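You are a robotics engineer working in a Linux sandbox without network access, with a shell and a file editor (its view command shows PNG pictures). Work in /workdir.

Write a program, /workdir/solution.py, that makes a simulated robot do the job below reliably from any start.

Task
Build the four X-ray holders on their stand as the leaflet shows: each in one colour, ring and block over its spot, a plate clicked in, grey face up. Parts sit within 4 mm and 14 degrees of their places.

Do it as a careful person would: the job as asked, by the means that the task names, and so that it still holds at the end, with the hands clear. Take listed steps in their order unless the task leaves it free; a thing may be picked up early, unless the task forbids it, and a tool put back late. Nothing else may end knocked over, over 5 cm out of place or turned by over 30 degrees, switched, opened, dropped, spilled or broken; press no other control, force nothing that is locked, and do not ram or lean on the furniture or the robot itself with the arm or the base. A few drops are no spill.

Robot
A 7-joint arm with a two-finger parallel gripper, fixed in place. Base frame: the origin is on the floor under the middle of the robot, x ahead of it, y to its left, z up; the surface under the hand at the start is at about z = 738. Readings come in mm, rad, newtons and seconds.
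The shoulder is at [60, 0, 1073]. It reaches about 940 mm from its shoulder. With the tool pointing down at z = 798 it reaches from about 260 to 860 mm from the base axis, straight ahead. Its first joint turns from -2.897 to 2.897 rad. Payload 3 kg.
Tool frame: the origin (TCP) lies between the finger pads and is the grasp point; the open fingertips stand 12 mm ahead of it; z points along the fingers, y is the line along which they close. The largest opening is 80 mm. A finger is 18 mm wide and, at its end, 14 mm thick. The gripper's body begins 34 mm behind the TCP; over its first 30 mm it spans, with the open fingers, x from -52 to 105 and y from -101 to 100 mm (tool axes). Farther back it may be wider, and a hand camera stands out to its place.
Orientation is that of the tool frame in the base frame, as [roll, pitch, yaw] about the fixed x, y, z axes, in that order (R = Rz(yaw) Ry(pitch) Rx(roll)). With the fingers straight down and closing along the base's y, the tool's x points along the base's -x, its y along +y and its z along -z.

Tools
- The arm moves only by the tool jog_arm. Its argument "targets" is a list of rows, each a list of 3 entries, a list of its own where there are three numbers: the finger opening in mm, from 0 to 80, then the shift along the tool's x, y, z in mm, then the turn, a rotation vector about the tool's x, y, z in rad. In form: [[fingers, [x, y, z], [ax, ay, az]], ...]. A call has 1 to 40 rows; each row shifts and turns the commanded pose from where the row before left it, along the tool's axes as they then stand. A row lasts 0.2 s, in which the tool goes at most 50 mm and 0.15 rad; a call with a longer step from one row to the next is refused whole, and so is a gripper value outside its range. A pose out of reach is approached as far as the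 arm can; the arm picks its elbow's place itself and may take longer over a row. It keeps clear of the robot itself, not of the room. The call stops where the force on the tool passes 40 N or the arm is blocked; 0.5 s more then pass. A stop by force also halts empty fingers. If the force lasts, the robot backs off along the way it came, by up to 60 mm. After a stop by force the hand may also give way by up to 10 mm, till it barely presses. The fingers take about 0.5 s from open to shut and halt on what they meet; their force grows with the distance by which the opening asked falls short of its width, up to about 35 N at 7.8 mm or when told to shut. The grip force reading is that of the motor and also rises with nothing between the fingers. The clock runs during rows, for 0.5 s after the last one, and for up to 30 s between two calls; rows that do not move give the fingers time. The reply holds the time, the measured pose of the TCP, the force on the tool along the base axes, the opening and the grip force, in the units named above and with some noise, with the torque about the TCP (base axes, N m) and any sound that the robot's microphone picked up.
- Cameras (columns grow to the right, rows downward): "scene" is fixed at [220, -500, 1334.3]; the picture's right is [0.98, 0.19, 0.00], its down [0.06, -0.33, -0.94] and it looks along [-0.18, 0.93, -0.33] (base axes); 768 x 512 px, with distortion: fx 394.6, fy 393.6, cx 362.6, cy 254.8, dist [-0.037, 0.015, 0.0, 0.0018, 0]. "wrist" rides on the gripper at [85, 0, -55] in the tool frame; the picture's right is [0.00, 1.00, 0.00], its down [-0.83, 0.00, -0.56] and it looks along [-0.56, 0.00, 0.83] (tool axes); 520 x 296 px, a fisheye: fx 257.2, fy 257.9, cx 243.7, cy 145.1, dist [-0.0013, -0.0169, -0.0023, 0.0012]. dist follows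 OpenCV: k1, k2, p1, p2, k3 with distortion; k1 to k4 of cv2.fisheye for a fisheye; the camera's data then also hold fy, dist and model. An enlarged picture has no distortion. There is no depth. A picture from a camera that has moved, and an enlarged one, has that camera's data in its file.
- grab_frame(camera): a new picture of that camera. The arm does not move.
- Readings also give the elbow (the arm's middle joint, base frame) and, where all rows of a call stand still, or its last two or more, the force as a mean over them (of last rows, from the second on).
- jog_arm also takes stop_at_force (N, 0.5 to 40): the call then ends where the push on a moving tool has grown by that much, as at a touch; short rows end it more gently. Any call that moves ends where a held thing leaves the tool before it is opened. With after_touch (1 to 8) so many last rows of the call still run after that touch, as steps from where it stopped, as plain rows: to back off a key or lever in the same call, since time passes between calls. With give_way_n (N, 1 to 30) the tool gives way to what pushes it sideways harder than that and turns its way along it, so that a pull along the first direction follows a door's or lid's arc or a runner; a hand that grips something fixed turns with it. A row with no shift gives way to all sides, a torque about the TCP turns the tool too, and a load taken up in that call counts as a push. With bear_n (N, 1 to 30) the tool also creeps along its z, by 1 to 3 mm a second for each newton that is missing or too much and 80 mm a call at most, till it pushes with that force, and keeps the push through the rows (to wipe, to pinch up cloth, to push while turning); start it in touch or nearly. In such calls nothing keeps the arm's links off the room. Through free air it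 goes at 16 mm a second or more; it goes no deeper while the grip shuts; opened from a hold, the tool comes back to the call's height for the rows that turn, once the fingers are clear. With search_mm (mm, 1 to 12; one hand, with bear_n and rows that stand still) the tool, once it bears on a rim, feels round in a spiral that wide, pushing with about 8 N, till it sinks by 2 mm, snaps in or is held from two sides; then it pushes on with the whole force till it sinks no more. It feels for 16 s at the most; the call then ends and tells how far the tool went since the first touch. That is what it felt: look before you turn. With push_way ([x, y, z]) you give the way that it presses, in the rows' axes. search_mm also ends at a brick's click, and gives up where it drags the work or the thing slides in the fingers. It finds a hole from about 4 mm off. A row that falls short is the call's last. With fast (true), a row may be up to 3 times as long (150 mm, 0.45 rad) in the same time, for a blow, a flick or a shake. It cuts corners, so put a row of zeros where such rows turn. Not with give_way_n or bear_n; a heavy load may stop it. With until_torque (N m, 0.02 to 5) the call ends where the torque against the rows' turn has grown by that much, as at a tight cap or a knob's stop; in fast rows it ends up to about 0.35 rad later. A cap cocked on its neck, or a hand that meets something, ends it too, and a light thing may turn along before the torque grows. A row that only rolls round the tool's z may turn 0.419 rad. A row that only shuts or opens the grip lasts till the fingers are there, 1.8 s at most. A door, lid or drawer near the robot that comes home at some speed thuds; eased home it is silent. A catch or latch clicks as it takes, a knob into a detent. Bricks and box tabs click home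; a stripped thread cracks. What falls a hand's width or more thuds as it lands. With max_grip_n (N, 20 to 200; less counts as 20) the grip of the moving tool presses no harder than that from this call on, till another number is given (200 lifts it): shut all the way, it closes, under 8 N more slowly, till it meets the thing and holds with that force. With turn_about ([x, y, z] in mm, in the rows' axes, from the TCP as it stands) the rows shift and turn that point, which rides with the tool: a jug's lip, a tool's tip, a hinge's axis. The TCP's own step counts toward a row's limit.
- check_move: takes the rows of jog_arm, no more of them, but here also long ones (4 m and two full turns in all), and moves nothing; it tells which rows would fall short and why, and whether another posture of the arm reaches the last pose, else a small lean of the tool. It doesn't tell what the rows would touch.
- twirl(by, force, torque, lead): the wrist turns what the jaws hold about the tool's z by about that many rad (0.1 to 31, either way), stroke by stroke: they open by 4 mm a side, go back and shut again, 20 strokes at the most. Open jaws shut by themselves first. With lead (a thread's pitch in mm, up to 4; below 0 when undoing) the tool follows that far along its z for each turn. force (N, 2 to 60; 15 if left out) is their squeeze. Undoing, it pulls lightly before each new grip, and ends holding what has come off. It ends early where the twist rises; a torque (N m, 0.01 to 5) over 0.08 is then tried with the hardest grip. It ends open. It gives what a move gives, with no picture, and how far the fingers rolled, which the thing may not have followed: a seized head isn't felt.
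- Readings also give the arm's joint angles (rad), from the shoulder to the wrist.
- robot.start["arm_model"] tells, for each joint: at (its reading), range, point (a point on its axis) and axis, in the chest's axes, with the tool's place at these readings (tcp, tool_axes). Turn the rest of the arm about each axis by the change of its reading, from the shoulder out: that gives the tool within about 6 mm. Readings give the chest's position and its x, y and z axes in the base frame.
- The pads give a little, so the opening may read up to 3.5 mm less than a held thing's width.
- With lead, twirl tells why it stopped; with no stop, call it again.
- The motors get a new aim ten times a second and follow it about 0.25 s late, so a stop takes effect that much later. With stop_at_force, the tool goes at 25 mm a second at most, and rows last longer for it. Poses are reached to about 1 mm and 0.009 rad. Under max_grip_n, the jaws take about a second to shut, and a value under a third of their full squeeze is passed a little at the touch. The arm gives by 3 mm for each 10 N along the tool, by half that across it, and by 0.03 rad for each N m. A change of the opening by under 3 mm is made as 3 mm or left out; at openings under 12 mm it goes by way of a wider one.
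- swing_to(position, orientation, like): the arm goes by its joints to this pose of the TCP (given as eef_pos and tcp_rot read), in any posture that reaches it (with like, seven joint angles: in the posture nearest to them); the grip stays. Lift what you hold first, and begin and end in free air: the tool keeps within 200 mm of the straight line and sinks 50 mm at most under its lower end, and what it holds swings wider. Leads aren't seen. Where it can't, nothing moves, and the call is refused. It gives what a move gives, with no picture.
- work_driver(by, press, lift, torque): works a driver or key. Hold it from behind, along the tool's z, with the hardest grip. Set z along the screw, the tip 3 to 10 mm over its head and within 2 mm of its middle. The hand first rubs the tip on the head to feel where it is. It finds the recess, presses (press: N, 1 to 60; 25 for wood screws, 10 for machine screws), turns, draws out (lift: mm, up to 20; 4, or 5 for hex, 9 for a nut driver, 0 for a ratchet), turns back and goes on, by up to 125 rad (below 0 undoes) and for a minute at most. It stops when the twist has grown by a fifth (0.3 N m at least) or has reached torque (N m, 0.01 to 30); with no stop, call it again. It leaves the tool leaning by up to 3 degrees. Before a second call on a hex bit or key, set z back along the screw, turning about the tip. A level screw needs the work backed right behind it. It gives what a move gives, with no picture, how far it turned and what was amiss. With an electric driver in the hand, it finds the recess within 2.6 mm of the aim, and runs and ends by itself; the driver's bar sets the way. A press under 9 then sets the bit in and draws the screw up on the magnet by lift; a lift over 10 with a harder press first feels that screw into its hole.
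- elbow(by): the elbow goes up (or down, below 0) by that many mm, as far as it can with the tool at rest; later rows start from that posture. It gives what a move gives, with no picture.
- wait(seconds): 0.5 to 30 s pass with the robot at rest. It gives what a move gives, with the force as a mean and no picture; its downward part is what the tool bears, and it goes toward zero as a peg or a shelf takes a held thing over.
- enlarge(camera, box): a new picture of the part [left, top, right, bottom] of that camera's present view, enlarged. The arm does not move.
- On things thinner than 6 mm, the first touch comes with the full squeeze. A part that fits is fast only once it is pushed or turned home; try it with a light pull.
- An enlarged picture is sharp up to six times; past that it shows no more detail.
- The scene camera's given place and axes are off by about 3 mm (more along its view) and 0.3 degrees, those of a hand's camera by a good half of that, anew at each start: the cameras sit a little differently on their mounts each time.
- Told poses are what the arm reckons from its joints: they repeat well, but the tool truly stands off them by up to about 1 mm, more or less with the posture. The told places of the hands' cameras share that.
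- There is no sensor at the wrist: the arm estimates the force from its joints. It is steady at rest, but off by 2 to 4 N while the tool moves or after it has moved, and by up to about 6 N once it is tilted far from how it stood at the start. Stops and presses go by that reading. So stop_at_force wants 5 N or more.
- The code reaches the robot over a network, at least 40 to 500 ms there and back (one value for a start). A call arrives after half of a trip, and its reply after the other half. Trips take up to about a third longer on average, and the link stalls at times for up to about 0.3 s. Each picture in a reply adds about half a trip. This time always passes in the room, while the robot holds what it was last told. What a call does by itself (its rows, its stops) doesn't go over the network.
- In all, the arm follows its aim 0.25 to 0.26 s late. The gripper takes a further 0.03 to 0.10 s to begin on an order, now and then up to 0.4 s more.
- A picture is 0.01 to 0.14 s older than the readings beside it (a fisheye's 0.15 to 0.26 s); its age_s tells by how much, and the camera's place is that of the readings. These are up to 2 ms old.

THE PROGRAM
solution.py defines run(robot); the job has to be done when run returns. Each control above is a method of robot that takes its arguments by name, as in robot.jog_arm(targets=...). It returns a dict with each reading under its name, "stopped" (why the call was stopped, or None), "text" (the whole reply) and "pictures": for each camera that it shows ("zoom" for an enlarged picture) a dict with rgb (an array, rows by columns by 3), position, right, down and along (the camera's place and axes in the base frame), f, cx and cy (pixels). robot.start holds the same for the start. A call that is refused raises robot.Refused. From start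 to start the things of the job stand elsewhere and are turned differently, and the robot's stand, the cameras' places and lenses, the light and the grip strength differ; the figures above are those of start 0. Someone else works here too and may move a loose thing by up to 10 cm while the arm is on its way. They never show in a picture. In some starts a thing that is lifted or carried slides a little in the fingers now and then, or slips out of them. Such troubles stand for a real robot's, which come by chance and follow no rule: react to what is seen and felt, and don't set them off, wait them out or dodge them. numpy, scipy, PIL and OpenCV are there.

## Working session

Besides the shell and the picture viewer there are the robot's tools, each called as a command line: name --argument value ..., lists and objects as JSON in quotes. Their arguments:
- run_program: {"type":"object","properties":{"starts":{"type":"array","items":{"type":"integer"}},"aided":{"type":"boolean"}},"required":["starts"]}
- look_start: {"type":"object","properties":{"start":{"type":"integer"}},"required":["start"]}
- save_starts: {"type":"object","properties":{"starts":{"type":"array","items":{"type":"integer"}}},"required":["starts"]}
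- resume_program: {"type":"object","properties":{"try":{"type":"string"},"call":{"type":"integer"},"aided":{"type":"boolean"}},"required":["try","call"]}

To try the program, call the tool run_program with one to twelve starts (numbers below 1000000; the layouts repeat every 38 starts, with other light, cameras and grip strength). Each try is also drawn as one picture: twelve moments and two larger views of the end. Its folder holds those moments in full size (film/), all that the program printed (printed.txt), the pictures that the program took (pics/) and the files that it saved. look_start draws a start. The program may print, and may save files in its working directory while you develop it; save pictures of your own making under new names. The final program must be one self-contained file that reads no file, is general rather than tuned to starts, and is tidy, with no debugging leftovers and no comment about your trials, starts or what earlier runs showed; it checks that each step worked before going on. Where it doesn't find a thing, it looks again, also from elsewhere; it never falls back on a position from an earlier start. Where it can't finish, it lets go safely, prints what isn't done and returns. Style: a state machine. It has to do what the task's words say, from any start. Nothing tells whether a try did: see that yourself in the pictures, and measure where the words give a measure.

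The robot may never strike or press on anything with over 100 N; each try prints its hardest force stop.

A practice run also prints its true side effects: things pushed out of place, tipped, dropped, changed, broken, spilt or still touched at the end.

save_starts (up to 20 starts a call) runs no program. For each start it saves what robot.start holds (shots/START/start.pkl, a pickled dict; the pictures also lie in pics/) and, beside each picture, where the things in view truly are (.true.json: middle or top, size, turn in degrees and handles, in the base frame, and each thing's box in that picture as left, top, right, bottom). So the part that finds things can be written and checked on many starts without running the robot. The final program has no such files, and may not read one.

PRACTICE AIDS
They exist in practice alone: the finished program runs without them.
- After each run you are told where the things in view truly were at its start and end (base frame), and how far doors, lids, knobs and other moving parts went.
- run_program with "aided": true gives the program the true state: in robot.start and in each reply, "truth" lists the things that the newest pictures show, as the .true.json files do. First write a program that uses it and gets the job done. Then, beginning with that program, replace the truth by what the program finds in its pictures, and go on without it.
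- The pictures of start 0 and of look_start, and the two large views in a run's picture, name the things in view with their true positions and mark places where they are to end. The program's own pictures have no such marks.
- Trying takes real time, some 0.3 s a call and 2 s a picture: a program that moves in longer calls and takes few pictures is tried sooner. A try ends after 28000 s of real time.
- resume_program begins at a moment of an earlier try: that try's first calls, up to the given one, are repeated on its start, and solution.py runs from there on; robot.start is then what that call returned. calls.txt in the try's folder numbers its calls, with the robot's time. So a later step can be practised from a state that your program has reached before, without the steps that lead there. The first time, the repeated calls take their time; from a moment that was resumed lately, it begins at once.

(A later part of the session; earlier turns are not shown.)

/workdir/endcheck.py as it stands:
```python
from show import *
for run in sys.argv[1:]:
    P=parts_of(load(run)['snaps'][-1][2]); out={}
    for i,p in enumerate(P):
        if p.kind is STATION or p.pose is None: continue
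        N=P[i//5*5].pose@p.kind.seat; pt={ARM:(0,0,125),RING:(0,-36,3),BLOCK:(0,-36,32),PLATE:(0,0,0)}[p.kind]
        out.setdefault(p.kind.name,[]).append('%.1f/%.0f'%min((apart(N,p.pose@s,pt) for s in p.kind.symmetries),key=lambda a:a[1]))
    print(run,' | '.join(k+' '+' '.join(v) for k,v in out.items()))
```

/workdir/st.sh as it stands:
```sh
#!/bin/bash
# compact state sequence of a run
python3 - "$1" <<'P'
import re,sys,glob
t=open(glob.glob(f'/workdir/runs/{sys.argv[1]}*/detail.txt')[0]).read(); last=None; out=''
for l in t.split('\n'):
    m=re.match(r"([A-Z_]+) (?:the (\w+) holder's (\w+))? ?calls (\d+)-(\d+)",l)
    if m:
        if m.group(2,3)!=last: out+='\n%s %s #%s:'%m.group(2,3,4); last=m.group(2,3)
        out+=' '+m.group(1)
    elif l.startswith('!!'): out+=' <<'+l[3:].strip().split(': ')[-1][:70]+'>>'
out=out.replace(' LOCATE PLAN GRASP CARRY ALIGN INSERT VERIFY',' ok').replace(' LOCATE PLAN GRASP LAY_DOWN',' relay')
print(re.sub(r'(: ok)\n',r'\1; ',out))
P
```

run_program --starts '[21,22,23]' --aided true

```text
start 21: the program ran to its end; ended at 1304 s after 873 calls; force stops 0; side effects: none; picture: runs/040_start21/film.png
truly, at the start (base frame, mm): teal collared arm middle [320.0, 617.0, 808.0], turned -30.0 degrees; teal aiming ring middle [601.0, 585.0, 755.0], turned -30.0 degrees; teal holder block middle [786.0, 486.0, 742.0], turned 31.0 degrees; orange collared arm middle [283.0, 552.0, 808.0], turned -30.0 degrees; orange aiming ring middle [162.0, 841.0, 755.0], turned -30.0 degrees; orange holder block middle [529.0, 514.0, 752.0], turned 151.0 degrees; purple collared arm middle [264.0, 649.0, 808.0], turned -30.0 degrees; purple aiming ring middle [698.0, 574.0, 755.0], turned -50.0 degrees; purple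 holder block middle [170.0, 674.0, 752.0], turned 14.0 degrees; green collared arm middle [226.0, 585.0, 808.0], turned -30.0 degrees; green aiming ring middle [242.0, 795.0, 755.0], turned -30.0 degrees; green holder block middle [86.0, 713.0, 752.0], turned 177.0 degrees; sleeved plate middle [398.0, 571.0, 756.0], turned -30.0 degrees; sleeved plate middle [358.0, 502.0, 756.0], turned -30.0 degrees; sleeved plate middle [463.0, 533.0, 756.0], turned -30.0 degrees; sleeved plate middle [422.0, 464.0, 756.0], turned -30.0 degrees
truly, at the end (base frame, mm): teal collared arm middle [329.0, 765.0, 822.0], turned -30.0 degrees; teal aiming ring middle [313.0, 739.0, 820.0], turned -30.0 degrees; teal holder block middle [314.0, 741.0, 881.0], turned -30.0 degrees; orange collared arm middle [397.0, 725.0, 822.0], turned -30.0 degrees; orange aiming ring middle [381.0, 699.0, 820.0], turned -30.0 degrees; orange holder block middle [383.0, 701.0, 881.0], turned -30.0 degrees; purple collared arm middle [464.0, 686.0, 822.0], turned -30.0 degrees; purple aiming ring middle [449.0, 660.0, 820.0], turned -30.0 degrees; purple holder block middle [450.0, 662.0, 881.0], turned -30.0 degrees; green collared arm middle [531.0, 647.0, 822.0], turned -30.0 degrees; green aiming ring middle [516.0, 621.0, 820.0], turned -30.0 degrees; green holder block middle [517.0, 622.0, 881.0], turned -30.0 degrees; sleeved plate middle [446.0, 654.0, 896.0], turned -30.0 degrees; sleeved plate middle [309.0, 733.0, 896.0], turned -30.0 degrees; sleeved plate middle [513.0, 614.0, 896.0], turned -30.0 degrees; sleeved plate middle [378.0, 693.0, 896.0], turned -30.0 degrees
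GRASP, the green holder's block: the arm stopped on its way
All four holders are built.

start 22: the program ran to its end; ended at 1629 s after 976 calls; force stops 0; side effects: none; picture: runs/040_start22/film.png
truly, at the start (base frame, mm): teal collared arm middle [524.0, 385.0, 816.0], turned -55.0 degrees; teal aiming ring middle [774.0, 226.0, 763.0], turned 96.0 degrees; teal holder block middle [757.0, 79.0, 760.0], turned 93.0 degrees; orange collared arm middle [462.0, 342.0, 816.0], turned -55.0 degrees; orange aiming ring middle [473.0, 655.0, 763.0], turned -55.0 degrees; orange holder block middle [882.0, 186.0, 754.0], turned -150.0 degrees; purple collared arm middle [486.0, 438.0, 816.0], turned -55.0 degrees; purple aiming ring middle [580.0, 86.0, 763.0], turned -170.0 degrees; purple holder block middle [357.0, 468.0, 760.0], turned -13.0 degrees; green collared arm middle [425.0, 395.0, 816.0], turned -55.0 degrees; green aiming ring middle [526.0, 580.0, 763.0], turned -55.0 degrees; green holder block middle [337.0, 585.0, 755.0], turned -145.0 degrees; sleeved plate middle [576.0, 311.0, 764.0], turned -55.0 degrees; sleeved plate middle [510.0, 265.0, 764.0], turned -55.0 degrees; sleeved plate middle [619.0, 250.0, 764.0], turned -55.0 degrees; sleeved plate middle [553.0, 204.0, 764.0], turned -55.0 degrees
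truly, at the end (base frame, mm): teal collared arm middle [594.0, 516.0, 830.0], turned -55.0 degrees; teal aiming ring middle [569.0, 498.0, 828.0], turned -55.0 degrees; teal holder block middle [571.0, 499.0, 888.0], turned -55.0 degrees; orange collared arm middle [638.0, 453.0, 830.0], turned -55.0 degrees; orange aiming ring middle [614.0, 435.0, 828.0], turned -55.0 degrees; orange holder block middle [615.0, 437.0, 888.0], turned -55.0 degrees; purple collared arm middle [684.0, 389.0, 830.0], turned -55.0 degrees; purple aiming ring middle [659.0, 371.0, 828.0], turned -55.0 degrees; purple holder block middle [661.0, 372.0, 888.0], turned -55.0 degrees; green collared arm middle [729.0, 325.0, 830.0], turned -52.0 degrees; green aiming ring middle [705.0, 306.0, 828.0], turned -52.0 degrees; green holder block middle [707.0, 308.0, 888.0], turned -52.0 degrees; sleeved plate middle [653.0, 367.0, 904.0], turned -55.0 degrees; sleeved plate middle [563.0, 494.0, 904.0], turned -55.0 degrees; sleeved plate middle [700.0, 302.0, 904.0], turned -52.0 degrees; sleeved plate middle [607.0, 431.0, 904.0], turned -55.0 degrees
GRASP, the orange holder's arm: the arm stopped on its way
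GRASP, the orange holder's block: the fingers met something
GRASP, the orange holder's block: the arm stopped on its way
GRASP, the orange holder's block: the fingers met something
GRASP, the orange holder's block: the fingers met something
GRASP, the orange holder's block: the fingers met something
GRASP, the orange holder's block: the fingers met something
CARRY, the orange holder's block: the arm stopped on its way
CARRY, the orange holder's block: the arm stopped on its way
All four holders are built.

start 23: the program ran to its end; ended at 954 s after 693 calls; force stops 0; side effects: none; picture: runs/040_start23/film.png
truly, at the start (base frame, mm): teal collared arm middle [429.0, 394.0, 806.0], turned -40.0 degrees; teal aiming ring middle [718.0, 338.0, 753.0], turned -130.0 degrees; teal holder block middle [656.0, 98.0, 750.0], turned -12.0 degrees; orange collared arm middle [381.0, 337.0, 806.0], turned -40.0 degrees; orange aiming ring middle [312.0, 643.0, 753.0], turned -40.0 degrees; orange holder block middle [655.0, 236.0, 750.0], turned -36.0 degrees; purple collared arm middle [380.0, 436.0, 806.0], turned -40.0 degrees; purple aiming ring middle [795.0, 146.0, 743.0], turned 37.0 degrees; purple holder block middle [329.0, 527.0, 750.0], turned -113.0 degrees; green collared arm middle [331.0, 378.0, 806.0], turned -40.0 degrees; green aiming ring middle [391.0, 609.0, 753.0], turned 132.0 degrees; green holder block middle [208.0, 501.0, 750.0], turned -117.0 degrees; sleeved plate middle [498.0, 336.0, 754.0], turned -40.0 degrees; sleeved plate middle [447.0, 275.0, 754.0], turned -40.0 degrees; sleeved plate middle [556.0, 288.0, 754.0], turned -40.0 degrees; sleeved plate middle [504.0, 226.0, 754.0], turned -40.0 degrees
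truly, at the end (base frame, mm): teal collared arm middle [464.0, 539.0, 820.0], turned -40.0 degrees; teal aiming ring middle [444.0, 515.0, 819.0], turned -40.0 degrees; teal holder block middle [445.0, 517.0, 879.0], turned -40.0 degrees; orange collared arm middle [523.0, 488.0, 820.0], turned -40.0 degrees; orange aiming ring middle [503.0, 465.0, 819.0], turned -40.0 degrees; orange holder block middle [504.0, 467.0, 879.0], turned -40.0 degrees; purple collared arm middle [583.0, 438.0, 820.0], turned -40.0 degrees; purple aiming ring middle [563.0, 414.0, 819.0], turned -40.0 degrees; purple holder block middle [564.0, 417.0, 879.0], turned -40.0 degrees; green collared arm middle [643.0, 387.0, 820.0], turned -40.0 degrees; green aiming ring middle [623.0, 364.0, 819.0], turned -40.0 degrees; green holder block middle [625.0, 366.0, 879.0], turned -40.0 degrees; sleeved plate middle [558.0, 409.0, 894.0], turned -40.0 degrees; sleeved plate middle [439.0, 510.0, 894.0], turned -40.0 degrees; sleeved plate middle [618.0, 359.0, 894.0], turned -40.0 degrees; sleeved plate middle [498.0, 460.0, 894.0], turned -40.0 degrees
All four holders are built.
```

```bash
cd /workdir && cat tmp/o1.txt; for r in 040_start21 040_start22; do ./st.sh $r; done; ./py endcheck.py 040_start21 040_start22 040_start23; awk '/LOCATE the orange holder.s block/{f=1} f{print}' runs/040_start22/detail.txt | grep -v "pics \[[0-9]*\] x[2-9]" | grep -A4 "orange holder's block" | grep -v "^--" | cut -c1-175 | head -130
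```

```text
7 stuck [ 29.1 -91.6  19.4] down [ 0.  -0.5 -0.9] x [ 0.9 -0.5 -0. ] [[-24.0, -6.0], [-6.0, 10.0], [-8.0, 8.0], [10.0, 6.0], [-10.0, 6.0]] 140s
9 stuck [ 33.  -60.1  13.7] down [-0.  -0.7 -0.7] x [1.  0.1 0. ] [] 28s
10 loop [  0.9 -51.1  47.2] down [-0.  1. -0.] x [ 0.9 -0.4  0. ] [[0.0, 12.0], [28.0, -28.0], [12.0, 0.0], [12.0, 0.0], [12.0, 0.0], [12.0, 0.0]] 119s
11 stuck [ 29.  -82.4  31.8] down [ 1.   0.2 -0.2] x [ 0.3  0.1 -1. ] [] 33s
12 stuck [-47.6 -54.7  29.6] down [ 1.  -0.  -0.3] x [ 0.2  0.2 -1. ] [] 30s
13 stuck [-65.2 -43.1  29.6] down [ 1.  -0.  -0.3] x [ 0.2  0.1 -1. ] [] 29s
15 loop [ 56.8 -70.8  12.2] down [ 0.  -0.3 -1. ] x [-0.7  0.7 -0. ] [[-45.0, 0.0], [-12.0, 0.0], [-12.0, 0.0], [-12.0, 3.0], [-12.0, 0.0], [-12.0, 0.0]] 87s
28 stuck [-57.9 -35.2  36.4] down [-0.   0.3  1. ] x [0.9 0.4 0. ] [] 31s
31 stuck [  4.7 -48.8  35.4] down [-0.9  0.3 -0. ] x [-0.3  0.2  0.9] [] 30s
33 loop [  7.4 -62.3  13.1] down [ 0.1 -0.3 -1. ] x [-0.8 -0.6 -0.1] [[-12.0, 0.0], [-12.0, 0.0], [-45.0, 0.0], [-12.0, 0.0], [-12.0, 0.0], [-45.0, 0.0]] 105s
34 stuck [ 18.  -79.2  13.7] down [ 0.  -0.7 -0.7] x [ 0.6 -0.8 -0. ] [[-12.0, 0.0], [-12.0, 0.0], [-10.0, 6.0]] 97s
35 stuck [-62.1 -47.   18.5] down [-0.  -0.5 -0.8] x [1.  0.1 0. ] [] 32s
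block {'relay': 21, 'final+shove': 3, 'relay+shove': 2, 'final': 2, 'stuck': 9, 'loop': 3} 834s
2 stuck [32.8 13.3 23.8] down [ 0.1  0.2 -1. ] x [ 0.9  0.4 -0.1] [[8.0, -8.0], [6.0, -10.0], [6.0, 10.0], [-20.0, 0.0], [6.0, -10.0]] 43s
5 stuck [32.8 -2.2 41.8] down [0.9 0.4 0.1] x [ 0.3 -0.4 -0.9] [] 17s
6 stuck [-46.2  -2.7  23. ] down [-0. -0. -1.] x [0.7 0.8 0. ] [] 28s
12 stuck [127.    3.8  23. ] down [-0. -0. -1.] x [0.7 0.7 0. ] [[-10.0, 6.0]] 39s
13 stuck [-75.  -24.5  23. ] down [-0. -0. -1.] x [0.8 0.5 0. ] [] 29s
28 stuck [-65.4 -29.9  35.5] down [-0.4 -0.1 -0.9] x [0.9 0.3 0.4] [] 27s
34 stuck [ -2.4 -20.1  38.7] down [ 0.4  0.4 -0.8] x [ 0.5 -0.8 -0.4] [] 29s
35 stuck [-65.8 -36.   23. ] down [-0. -0. -1.] x [1.  0.1 0. ] [] 28s
ring {'relay+shove': 1, 'relay': 22, 'stuck': 8, 'final': 9} 268s
2 stuck [-77.2 -17.3  15.5] down [-0. -0. -1.] x [0.9 0.4 0. ] [] 12s
4 loop [  -1.5 -107.4    1.5] down [-0. -0. -1.] x [0.3 0.9 0. ] [[-3.0, 12.0], [-12.0, 0.0], [-12.0, 0.0], [-12.0, 0.0], [-45.0, 0.0], [12.0, 0.0]] 68s
6 loop [ 35.2 -99.9   9.4] down [ 0.2  0.2 -0.9] x [ 0.7  0.7 -0.2] [[-45.0, 0.0], [-12.0, -3.0], [-10.0, 6.0], [12.0, 3.0], [10.0, 6.0], [-12.0, 3.0]] 66s
10 stuck [-11.2 -66.5  15.5] down [-0. -0. -1.] x [ 0.9 -0.4  0. ] [] 13s
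14 stuck [-75.6 -86.9   9.8] down [ 0.5 -0.  -0.9] x [ 0.3 -0.8 -0.5] [[12.0, -3.0], [12.0, -3.0], [-24.0, -6.0], [12.0, 0.0]] 73s
24 loop [ -68.4 -104.6    1.5] down [-0. -0. -1.] x [0.8 0.6 0. ] [[-12.0, -3.0], [0.0, 12.0], [-10.0, 6.0], [12.0, 3.0], [12.0, 3.0], [12.0, 3.0]] 52s
28 stuck [103.5 -46.9  15.3] down [-0.1 -0.1  1. ] x [-0.9 -0.4  0.1] [] 14s
30 stuck [  3.9 -34.6  15.5] down [-0. -0. -1.] x [0.7 0.7 0. ] [] 13s
38 stuck [-78.5 -68.8  15.5] down [-0. -0. -1.] x [-0.9 -0.3  0. ] [] 13s
plate {'relay': 15, 'stuck': 6, 'loop': 3, 'final': 10, 'relay+shove': 4, 'final+shove': 2} 433s

None None #0: FIND_STAND CALIBRATE SURVEY
green arm #85: ok; orange arm #118: ok; teal arm #151: ok; purple arm #184: ok; teal ring #217: relay ok
green ring #272: relay ok
orange ring #327: relay ok
purple ring #384: relay ok
green block #439: relay LOCATE PLAN GRASP <<the arm stopped on its way>> RECOVER LOCATE SURVEY ok
purple block #523: ok; orange block #557: relay LOCATE PLAN GRASP CARRY ALIGN LAY_DOWN ok
teal block #641: relay ok
orange plate #696: ok; teal plate #733: ok; green plate #772: ok; purple plate #809: ok; green plate #848: INSPECT PARK <<All four holders are built.>>

None None #0: FIND_STAND CALIBRATE SURVEY
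orange arm #85: LOCATE PLAN GRASP <<the arm stopped on its way>> RECOVER LOCATE SURVEY ok
green arm #142: ok; teal arm #175: ok; purple arm #208: ok; purple ring #241: ok; teal ring #274: relay ok
orange ring #329: ok; green ring #362: relay ok
purple block #417: ok; green block #450: relay ok
teal block #504: ok; orange block #537: LOCATE PLAN GRASP <<the fingers met something>> RECOVER LOCATE PLAN GRASP <<the arm stopped on its way>> RECOVER LOCATE PLAN GRASP <<the fingers met something>> RECOVER LOCATE PLAN SHOVE LOCATE PLAN GRASP <<the fingers met something>> RECOVER LOCATE PLAN GRASP <<the fingers met something>> RECOVER LOCATE PLAN GRASP <<the fingers met something>> RECOVER LOCATE PLAN SHOVE LOCATE PLAN GRASP CARRY <<the arm stopped on its way>> RECOVER LOCATE SURVEY relay LOCATE PLAN GRASP CARRY <<the arm stopped on its way>> RECOVER LOCATE SURVEY ok
orange plate #766: ok; teal plate #805: ok; green plate #844: LOCATE PLAN GRASP CARRY ALIGN LAY_DOWN ok
purple plate #913: ok; green plate #951: INSPECT PARK <<All four holders are built.>>
040_start21 arm 0.5/0 0.3/0 0.5/0 0.3/0 | ring 2.1/3 2.1/3 2.2/2 2.3/3 | block 2.4/2 2.3/2 2.5/2 2.5/2 | plate 2.3/2 2.1/2 2.4/2 2.3/2
040_start22 arm 0.5/0 0.6/0 0.3/0 0.4/0 | ring 2.2/3 1.9/3 1.9/2 2.9/4 | block 2.5/2 2.5/2 2.3/2 2.6/3 | plate 2.4/2 2.3/2 2.1/2 3.0/4
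040_start23 arm 0.7/0 1.0/0 0.6/0 0.5/0 | ring 2.2/3 2.0/3 2.1/3 2.0/3 | block 2.7/2 3.1/2 2.5/2 2.2/2 | plate 2.6/2 3.2/2 2.4/2 2.0/2
LOCATE the orange holder's block calls 537-543 t906 cpu 0.3
    fit orange block pics [125, 124] x1 share 0.97 n512 [350.24  43.09  -8.78] r[ 14.6 -16.  -93.6]
    TRUTH [318.1  45.7  -0.2] tilt 20 mine [318.3  45.7   0.8]
PLAN the orange holder's block calls 543-543 t906 cpu 1.1
    pick cost 41.4 opening 35 tilt 25 pad [ 0.   0.4 27. ] dir [ 0.    0.1  -0.99] tumble True skew [12.  0.  0.]
    #545 jog_arm t912.4 at [320.7  35.   60.7] F[ 0.1  0.3 -0.3] w34.5  ['the forearm leant on something, up to 13 N']
    #547 jog_arm t914.5 at [329.4  41.4  64. ] F[ 2.1 -0.4  0.3] w34.5 stopped in row 5: the arm was blocked (forearm on something outside); the commanded pose is now the meas
GRASP the orange holder's block calls 543-547 t914 cpu 0.1
    fit orange block pics [126] x1 share 0.98 n283 [350.38  42.94  -8.22] r[ 14.9 -16.2 -93.7]
!! GRASP, the orange holder's block: the fingers met something
    #548 jog_arm t916.0 at [329.   40.8  63.7] F[ 1.4  0.1 -0.8] w44.4  ['the forearm leant on something, up to 14 N', 'hardest press of base, trunk or arm so far: 45 N']
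    #549 jog_arm t917.3 at [315.2  34.9  87.4] F[ 1.7 -1.6 -1.9] w44.4  ['the forearm leant on something, up to 11 N', 'hardest press of base, trunk or arm so far: 45 N']
RECOVER the orange holder's block calls 547-549 t917 cpu 0.0
    #550 jog_arm t918.5 at [315.7  34.9 116.9] F[1.7 1.7 0.2] w44.4  ['hardest press of base, trunk or arm so far: 45 N']
    #551 swing_to t921.2 at [316.1  -6.3 123.9] F[ 1.9  1.6 -2.4] w44.4  ['hardest press of base, trunk or arm so far: 45 N']
    #552 jog_arm t923.0 at [316.   -6.3 122.8] F[ 1.6  1.3 -1.5] w80.1  ['hardest press of base, trunk or arm so far: 45 N']
    #554 swing_to t925.2 at [342.   -0.  123.5] F[ 1.5 -0.8 -0.1] w80.1  ['hardest press of base, trunk or arm so far: 45 N']
LOCATE the orange holder's block calls 549-556 t927 cpu 0.2
    fit orange block pics [128, 127] x1 share 0.97 n509 [350.25  42.77  -8.6 ] r[ 14.6 -16.3 -93.8]
    TRUTH [318.1  45.7  -0.2] tilt 20 mine [318.3  45.5   0.7]
PLAN the orange holder's block calls 556-556 t927 cpu 1.1
    pick cost 41.2 opening 35 tilt 26 pad [ 0.   0.4 27. ] dir [ 0.    0.1  -0.99] tumble True skew [12.  0.  0.]
    #557 swing_to t930.4 at [320.5  35.1  89.8] F[ 2.4 -2.8  0.5] w80.1  ['hardest press of base, trunk or arm so far: 45 N']
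    #558 jog_arm t931.7 at [320.7  34.1  62.6] F[ 0.4 -1.7 -0.8] w34.2 stopped in row 3: the arm was blocked (forearm on something outside); the commanded pose is now the meas
GRASP the orange holder's block calls 556-558 t932 cpu 0.1
!! GRASP, the orange holder's block: the arm stopped on its way
    #559 jog_arm t933.3 at [320.8  34.   61.7] F[ 0.9 -1.4 -0.6] w44.4  ['the forearm leant on something, up to 5 N', 'hardest press of base, trunk or arm so far: 45 N']
    #560 jog_arm t934.7 at [307.6  28.5  89.1] F[ 0.2  1.5 -1. ] w44.4  ['hardest press of base, trunk or arm so far: 45 N']
RECOVER the orange holder's block calls 558-560 t935 cpu 0.0
    #561 jog_arm t935.9 at [307.9  29.3 119.8] F[ 1.3  1.  -0. ] w44.4  ['hardest press of base, trunk or arm so far: 45 N']
    #562 swing_to t940.4 at [238.5  19.8 161.6] F[ 4.1 -0.9 -3.9] w44.4  ['hardest press of base, trunk or arm so far: 45 N']
    #563 jog_arm t942.2 at [238.6  19.8 161.5] F[ 4.1 -0.9 -3.9] w80.1  ['hardest press of base, trunk or arm so far: 45 N']
    #565 swing_to t944.5 at [283.4   7.3 123.2] F[ 1.1  0.8 -2.1] w80.1  ['hardest press of base, trunk or arm so far: 45 N']
LOCATE the orange holder's block calls 560-567 t946 cpu 0.3
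    fit orange block pics [130, 129] x1 share 0.93 n503 [349.53  42.82  -8.74] r[ 14.  -15.7 -93.7]
    TRUTH [318.1  45.7  -0.2] tilt 20 mine [317.7  45.5   1.1]
PLAN the orange holder's block calls 567-567 t946 cpu 1.2
    pick cost 52.1 opening 39 tilt 25 pad [ 0.   0.2 28.5] dir [ 0.    0.1  -0.99] tumble True skew [12.  0.  0.]
    #568 swing_to t951.6 at [320.2  34.8  89.6] F[ 2.2 -0.3 -0.8] w80.1  ['hardest press of base, trunk or arm so far: 45 N']
    #569 jog_arm t953.2 at [320.3  34.4  61.3] F[ 2.2 -1.1 -2.1] w39.9  ['hardest press of base, trunk or arm so far: 45 N']
    #571 jog_arm t955.4 at [331.7  40.9  62. ] F[ 3.3 -1.  -0.5] w39.9 stopped in row 6: the arm was blocked (forearm on something outside); the commanded pose is now the meas
GRASP the orange holder's block calls 567-571 t955 cpu 0.1
    fit orange block pics [131] x1 share 0.89 n280 [349.97  42.93  -8.31] r[ 14.1 -15.6 -93.7]
!! GRASP, the orange holder's block: the fingers met something
    #572 jog_arm t957.1 at [331.6  40.6  61.9] F[ 3.5 -1.1 -0.6] w50.1  ['the forearm leant on something, up to 10 N', 'hardest press of base, trunk or arm so far: 53 N']
    #573 jog_arm t958.3 at [318.4  34.7  85.3] F[ 2.7 -0.7 -2.4] w50.1  ['the forearm leant on something, up to 7 N', 'hardest press of base, trunk or arm so far: 53 N']
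RECOVER the orange holder's block calls 571-573 t958 cpu 0.0
    #574 swing_to t962.1 at [278.8  10.2 123.3] F[ 2.7 -0.  -1.6] w50.1  ['hardest press of base, trunk or arm so far: 53 N']
    #575 jog_arm t963.9 at [279.   10.  122.8] F[ 2.3  0.3 -1.8] w80.1  ['hardest press of base, trunk or arm so far: 53 N']
    #577 swing_to t966.7 at [320.1  -6.8 123.8] F[ 2.1  0.4 -1.6] w80.1  ['hardest press of base, trunk or arm so far: 53 N']
    #578 jog_arm t968.3 at [320.   -6.8 123.6] F[ 1.9  0.5 -1.6] w80.1  ['hardest press of base, trunk or arm so far: 53 N']
LOCATE the orange holder's block calls 573-579 t968 cpu 0.2
    fit orange block pics [133, 132] x1 share 0.96 n512 [349.96  42.99  -8.69] r[ 14.5 -16.  -93.6]
    TRUTH [318.1  45.7  -0.2] tilt 20 mine [318.1  45.6   0.8]
PLAN the orange holder's block calls 579-579 t968 cpu 0.0
    pick cost 52.1 opening 39 tilt 25 pad [ 0.   0.2 28.5] dir [ 0.    0.1  -0.99] tumble True skew [12.  0.  0.]
    #580 swing_to t974.8 at [335.3  73.4  65.3] F[-0.6 -0.5 -1.7] w80.1  ['hardest press of base, trunk or arm so far: 53 N']
    #581 jog_arm t976.8 at [334.9  73.6  65.4] F[-0.6 -0.4 -1.6] w0.0  ['hardest press of base, trunk or arm so far: 53 N']
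    #582 jog_arm t978.9 at [334.7  74.3  35.2] F[ 0.6 -0.2  1.1] w0.0  ['hardest press of base, trunk or arm so far: 53 N']
SHOVE the orange holder's block calls 579-585 t986 cpu 3.8
    #586 swing_to t989.1 at [279.8  10.6 123.3] F[ 0.5  0.4 -3.8] w0.0  ['hardest press of base, trunk or arm so far: 53 N']
    #587 jog_arm t991.3 at [279.6  10.7 122.8] F[ 0.8  0.2 -4. ] w80.1  ['hardest press of base, trunk or arm so far: 53 N']
    #589 swing_to t994.1 at [320.6  -7.1 123.1] F[ 2.1  0.4 -1.8] w80.1  ['hardest press of base, trunk or arm so far: 53 N']
    #590 jog_arm t995.7 at [320.3  -7.1 123. ] F[ 2.1  0.4 -1.9] w80.1  ['hardest press of base, trunk or arm so far: 53 N']
LOCATE the orange holder's block calls 585-597 t1006 cpu 1.5
    fit orange block pics [135, 134] x2 share 0.95 n482 [352.05   0.05  -8.8 ] r[ 14.7 -15.8 -94. ]
    fit orange block pics [137, 136] x1 share 0.95 n511 [352.03  -0.44  -8.8 ] r[ 14.2 -15.9 -93.9]
    TRUTH [319.9   2.9  -0.2] tilt 20 mine [320.2   2.3   0.9]
PLAN the orange holder's block calls 597-597 t1006 cpu 0.5
    pick cost 4.8 opening 36 tilt 25 pad [ 0.   0.6 24.5] dir [ 0.    0.1  -0.99] tumble False skew [0. 0. 0.]
    #598 swing_to t1010.6 at [323.9   2.4  58.6] F[ 2.4  0.8 -1. ] w80.1  ['hardest press of base, trunk or arm so far: 53 N']
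    #599 jog_arm t1012.4 at [324.1   2.4  58.7] F[ 2.3  0.8 -1.1] w35.7  ['hardest press of base, trunk or arm so far: 53 N']
    #601 jog_arm t1015.4 at [339.2   6.2  45. ] F[ 0.3 -1.5 -1.8] w35.7 stopped in row 9: the arm was blocked (forearm on something outside); the commanded pose is now the mea
GRASP the orange holder's block calls 597-601 t1015 cpu 0.1
    fit orange block pics [138] x1 share 0.89 n252 [351.59  -0.27  -8.72] r[ 14.3 -15.9 -93.9]
!! GRASP, the orange holder's block: the fingers met something
    #602 jog_arm t1016.8 at [339.9   6.   45. ] F[ 1.4 -1.  -2.3] w45.6  ['the forearm leant on something, up to 10 N', 'hardest press of base, trunk or arm so far: 53 N']
    #603 jog_arm t1018.0 at [327.1   6.2  70. ] F[ 0.1 -0.8 -1.5] w45.6  ['the forearm leant on something, up to 9 N', 'hardest press of base, trunk or arm so far: 53 N']
RECOVER the orange holder's block calls 601-603 t1018 cpu 0.0
    #604 swing_to t1021.6 at [317.1 -49.5 122.9] F[ 2.1  1.4 -2.4] w45.6  ['hardest press of base, trunk or arm so far: 53 N']
    #605 jog_arm t1023.5 at [317.  -49.4 122.8] F[ 2.1  1.4 -2.5] w79.8  ['hardest press of base, trunk or arm so far: 53 N']
    #607 swing_to t1026.2 at [357.9 -33.8 123.1] F[ 1.  -0.5 -0.9] w79.8  ['hardest press of base, trunk or arm so far: 53 N']
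    #608 jog_arm t1027.8 at [357.9 -33.8 123.2] F[ 1.2 -0.4 -0.9] w79.8  ['hardest press of base, trunk or arm so far: 53 N']
LOCATE the orange holder's block calls 603-609 t1028 cpu 0.2
    fit orange block pics [140, 139] x1 share 0.97 n508 [352.32  -0.58  -8.35] r[ 14.6 -16.3 -94.1]
    TRUTH [319.9   2.9  -0.2] tilt 20 mine [320.4   2.3   0.7]
PLAN the orange holder's block calls 609-609 t1028 cpu 0.5
    pick cost 4.9 opening 36 tilt 26 pad [ 0.   0.6 24.5] dir [ 0.    0.1  -0.99] tumble False skew [0. 0. 0.]
    #610 swing_to t1033.7 at [323.6   2.3  58.7] F[ 2.8 -1.8 -1.9] w79.8  ['hardest press of base, trunk or arm so far: 53 N']
    #611 jog_arm t1035.5 at [323.8   2.2  58.7] F[ 2.9 -1.8 -1.9] w36.3  ['hardest press of base, trunk or arm so far: 53 N']
    #613 jog_arm t1038.3 at [338.7   5.8  47.3] F[ 1.6 -0.7 -1.8] w36.3 stopped in row 8: the arm was blocked (forearm on something outside); the commanded pose is now the mea
GRASP the orange holder's block calls 609-613 t1038 cpu 0.1
    fit orange block pics [141] x1 share 0.90 n252 [351.95  -0.4   -8.59] r[ 14.6 -16.3 -94. ]
!! GRASP, the orange holder's block: the fingers met something
    #614 jog_arm t1039.9 at [338.6   6.   47.2] F[ 1.6 -0.4 -1.6] w46.5  ['the forearm leant on something, up to 8 N', 'hardest press of base, trunk or arm so far: 53 N']
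    #615 jog_arm t1041.0 at [325.4   5.9  71.2] F[ 4.   0.6 -1.8] w46.5  ['the forearm leant on something, up to 6 N', 'hardest press of base, trunk or arm so far: 53 N']
RECOVER the orange holder's block calls 613-615 t1041 cpu 0.0
    #616 swing_to t1042.4 at [268.6   5.3 122.7] F[ 1.7  0.5 -2.7] w46.5  ['hardest press of base, trunk or arm so far: 53 N']
    #617 jog_arm t1044.1 at [268.2   5.6 123. ] F[ 1.5  0.2 -3.1] w80.1  ['hardest press of base, trunk or arm so far: 53 N']
    #619 swing_to t1047.0 at [284.1 -35.9 123.5] F[-0.3  1.7 -2.8] w80.1  ['hardest press of base, trunk or arm so far: 53 N']
    #620 jog_arm t1048.7 at [284.1 -35.7 123.3] F[-0.3  1.7 -2.7] w80.1  ['hardest press of base, trunk or arm so far: 53 N']
LOCATE the orange holder's block calls 615-621 t1049 cpu 0.2
    fit orange block pics [143, 142] x1 share 0.96 n499 [351.81  -0.16  -8.76] r[ 14.4 -15.7 -94. ]
    TRUTH [319.9   2.9  -0.2] tilt 20 mine [320.    2.6   0.9]
PLAN the orange holder's block calls 621-621 t1049 cpu 0.5
    pick cost 4.8 opening 36 tilt 25 pad [ 0.   0.6 24.5] dir [ 0.    0.1  -0.99] tumble False skew [0. 0. 0.]
    #622 swing_to t1052.2 at [324.8   2.1  59.2] F[ 0.9 -1.  -1.3] w80.1  ['hardest press of base, trunk or arm so far: 53 N']
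    #623 jog_arm t1054.0 at [324.8   2.   58.9] F[ 0.9 -1.4 -1.2] w36.3  ['hardest press of base, trunk or arm so far: 53 N']
    #625 jog_arm t1056.9 at [340.7   6.6  44.2] F[ 2.7 -0.3 -1.2] w36.3 stopped in row 9: the arm was blocked (forearm on something outside); the commanded pose is now the mea
GRASP the orange holder's block calls 621-625 t1057 cpu 0.1
    fit orange block pics [144] x1 share 0.89 n252 [351.47  -0.14  -8.77] r[ 14.3 -15.7 -93.9]
!! GRASP, the orange holder's block: the fingers met something
    #626 jog_arm t1058.3 at [339.9   6.1  44.3] F[ 1.6  0.6 -1.9] w46.2  ['the forearm leant on something, up to 11 N', 'hardest press of base, trunk or arm so far: 53 N']
    #627 jog_arm t1059.5 at [326.9   5.6  69.1] F[ 2.  -1.4 -3.7] w46.2  ['the forearm leant on something, up to 7 N', 'hardest press of base, trunk or arm so far: 53 N']
RECOVER the orange holder's block calls 625-627 t1060 cpu 0.0
    #628 swing_to t1061.9 at [280.8 -31.5 122.9] F[ 2.9 -0.9 -2.8] w46.2  ['hardest press of base, trunk or arm so far: 53 N']
    #629 jog_arm t1063.7 at [280.9 -31.4 122.8] F[ 3.2 -1.3 -2.7] w80.1  ['hardest press of base, trunk or arm so far: 53 N']
    #631 swing_to t1066.6 at [320.9 -49.4 123. ] F[-0.5 -1.7 -2.6] w80.1  ['hardest press of base, trunk or arm so far: 53 N']
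    #632 jog_arm t1068.3 at [320.9 -49.4 123.1] F[-0.6 -1.7 -2.7] w80.1  ['hardest press of base, trunk or arm so far: 53 N']
LOCATE the orange holder's block calls 627-633 t1068 cpu 0.2
    fit orange block pics [146, 145] x1 share 0.97 n513 [352.44   0.03  -8.89] r[ 14.7 -16.  -93.9]
    TRUTH [319.9   2.9  -0.2] tilt 20 mine [320.5   2.8   0.8]
PLAN the orange holder's block calls 633-633 t1068 cpu 0.0
    pick cost 4.8 opening 36 tilt 25 pad [ 0.   0.6 24.5] dir [ 0.    0.1  -0.99] tumble False skew [0. 0. 0.]
    #634 swing_to t1073.5 at [335.4  39.2  50.4] F[ 1.8 -0.3 -1.5] w80.1  ['hardest press of base, trunk or arm so far: 53 N']
    #635 jog_arm t1075.5 at [335.5  39.1  50.5] F[ 2.  -0.2 -1.7] w0.0  ['hardest press of base, trunk or arm so far: 53 N']
    #636 jog_arm t1077.4 at [335.6  38.8  20.7] F[ 2.2  0.8 -0. ] w0.0  ['hardest press of base, trunk or arm so far: 53 N']
SHOVE the orange holder's block calls 633-639 t1085 cpu 3.2
    #640 swing_to t1088.1 at [281.2 -31.8 122.9] F[ 0.   0.4 -2.8] w0.0  ['hardest press of base, trunk or arm so far: 53 N']
    #641 jog_arm t1090.3 at [281.7 -31.5 123. ] F[ 0.3 -0.2 -2.9] w80.1  ['hardest press of base, trunk or arm so far: 53 N']
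```

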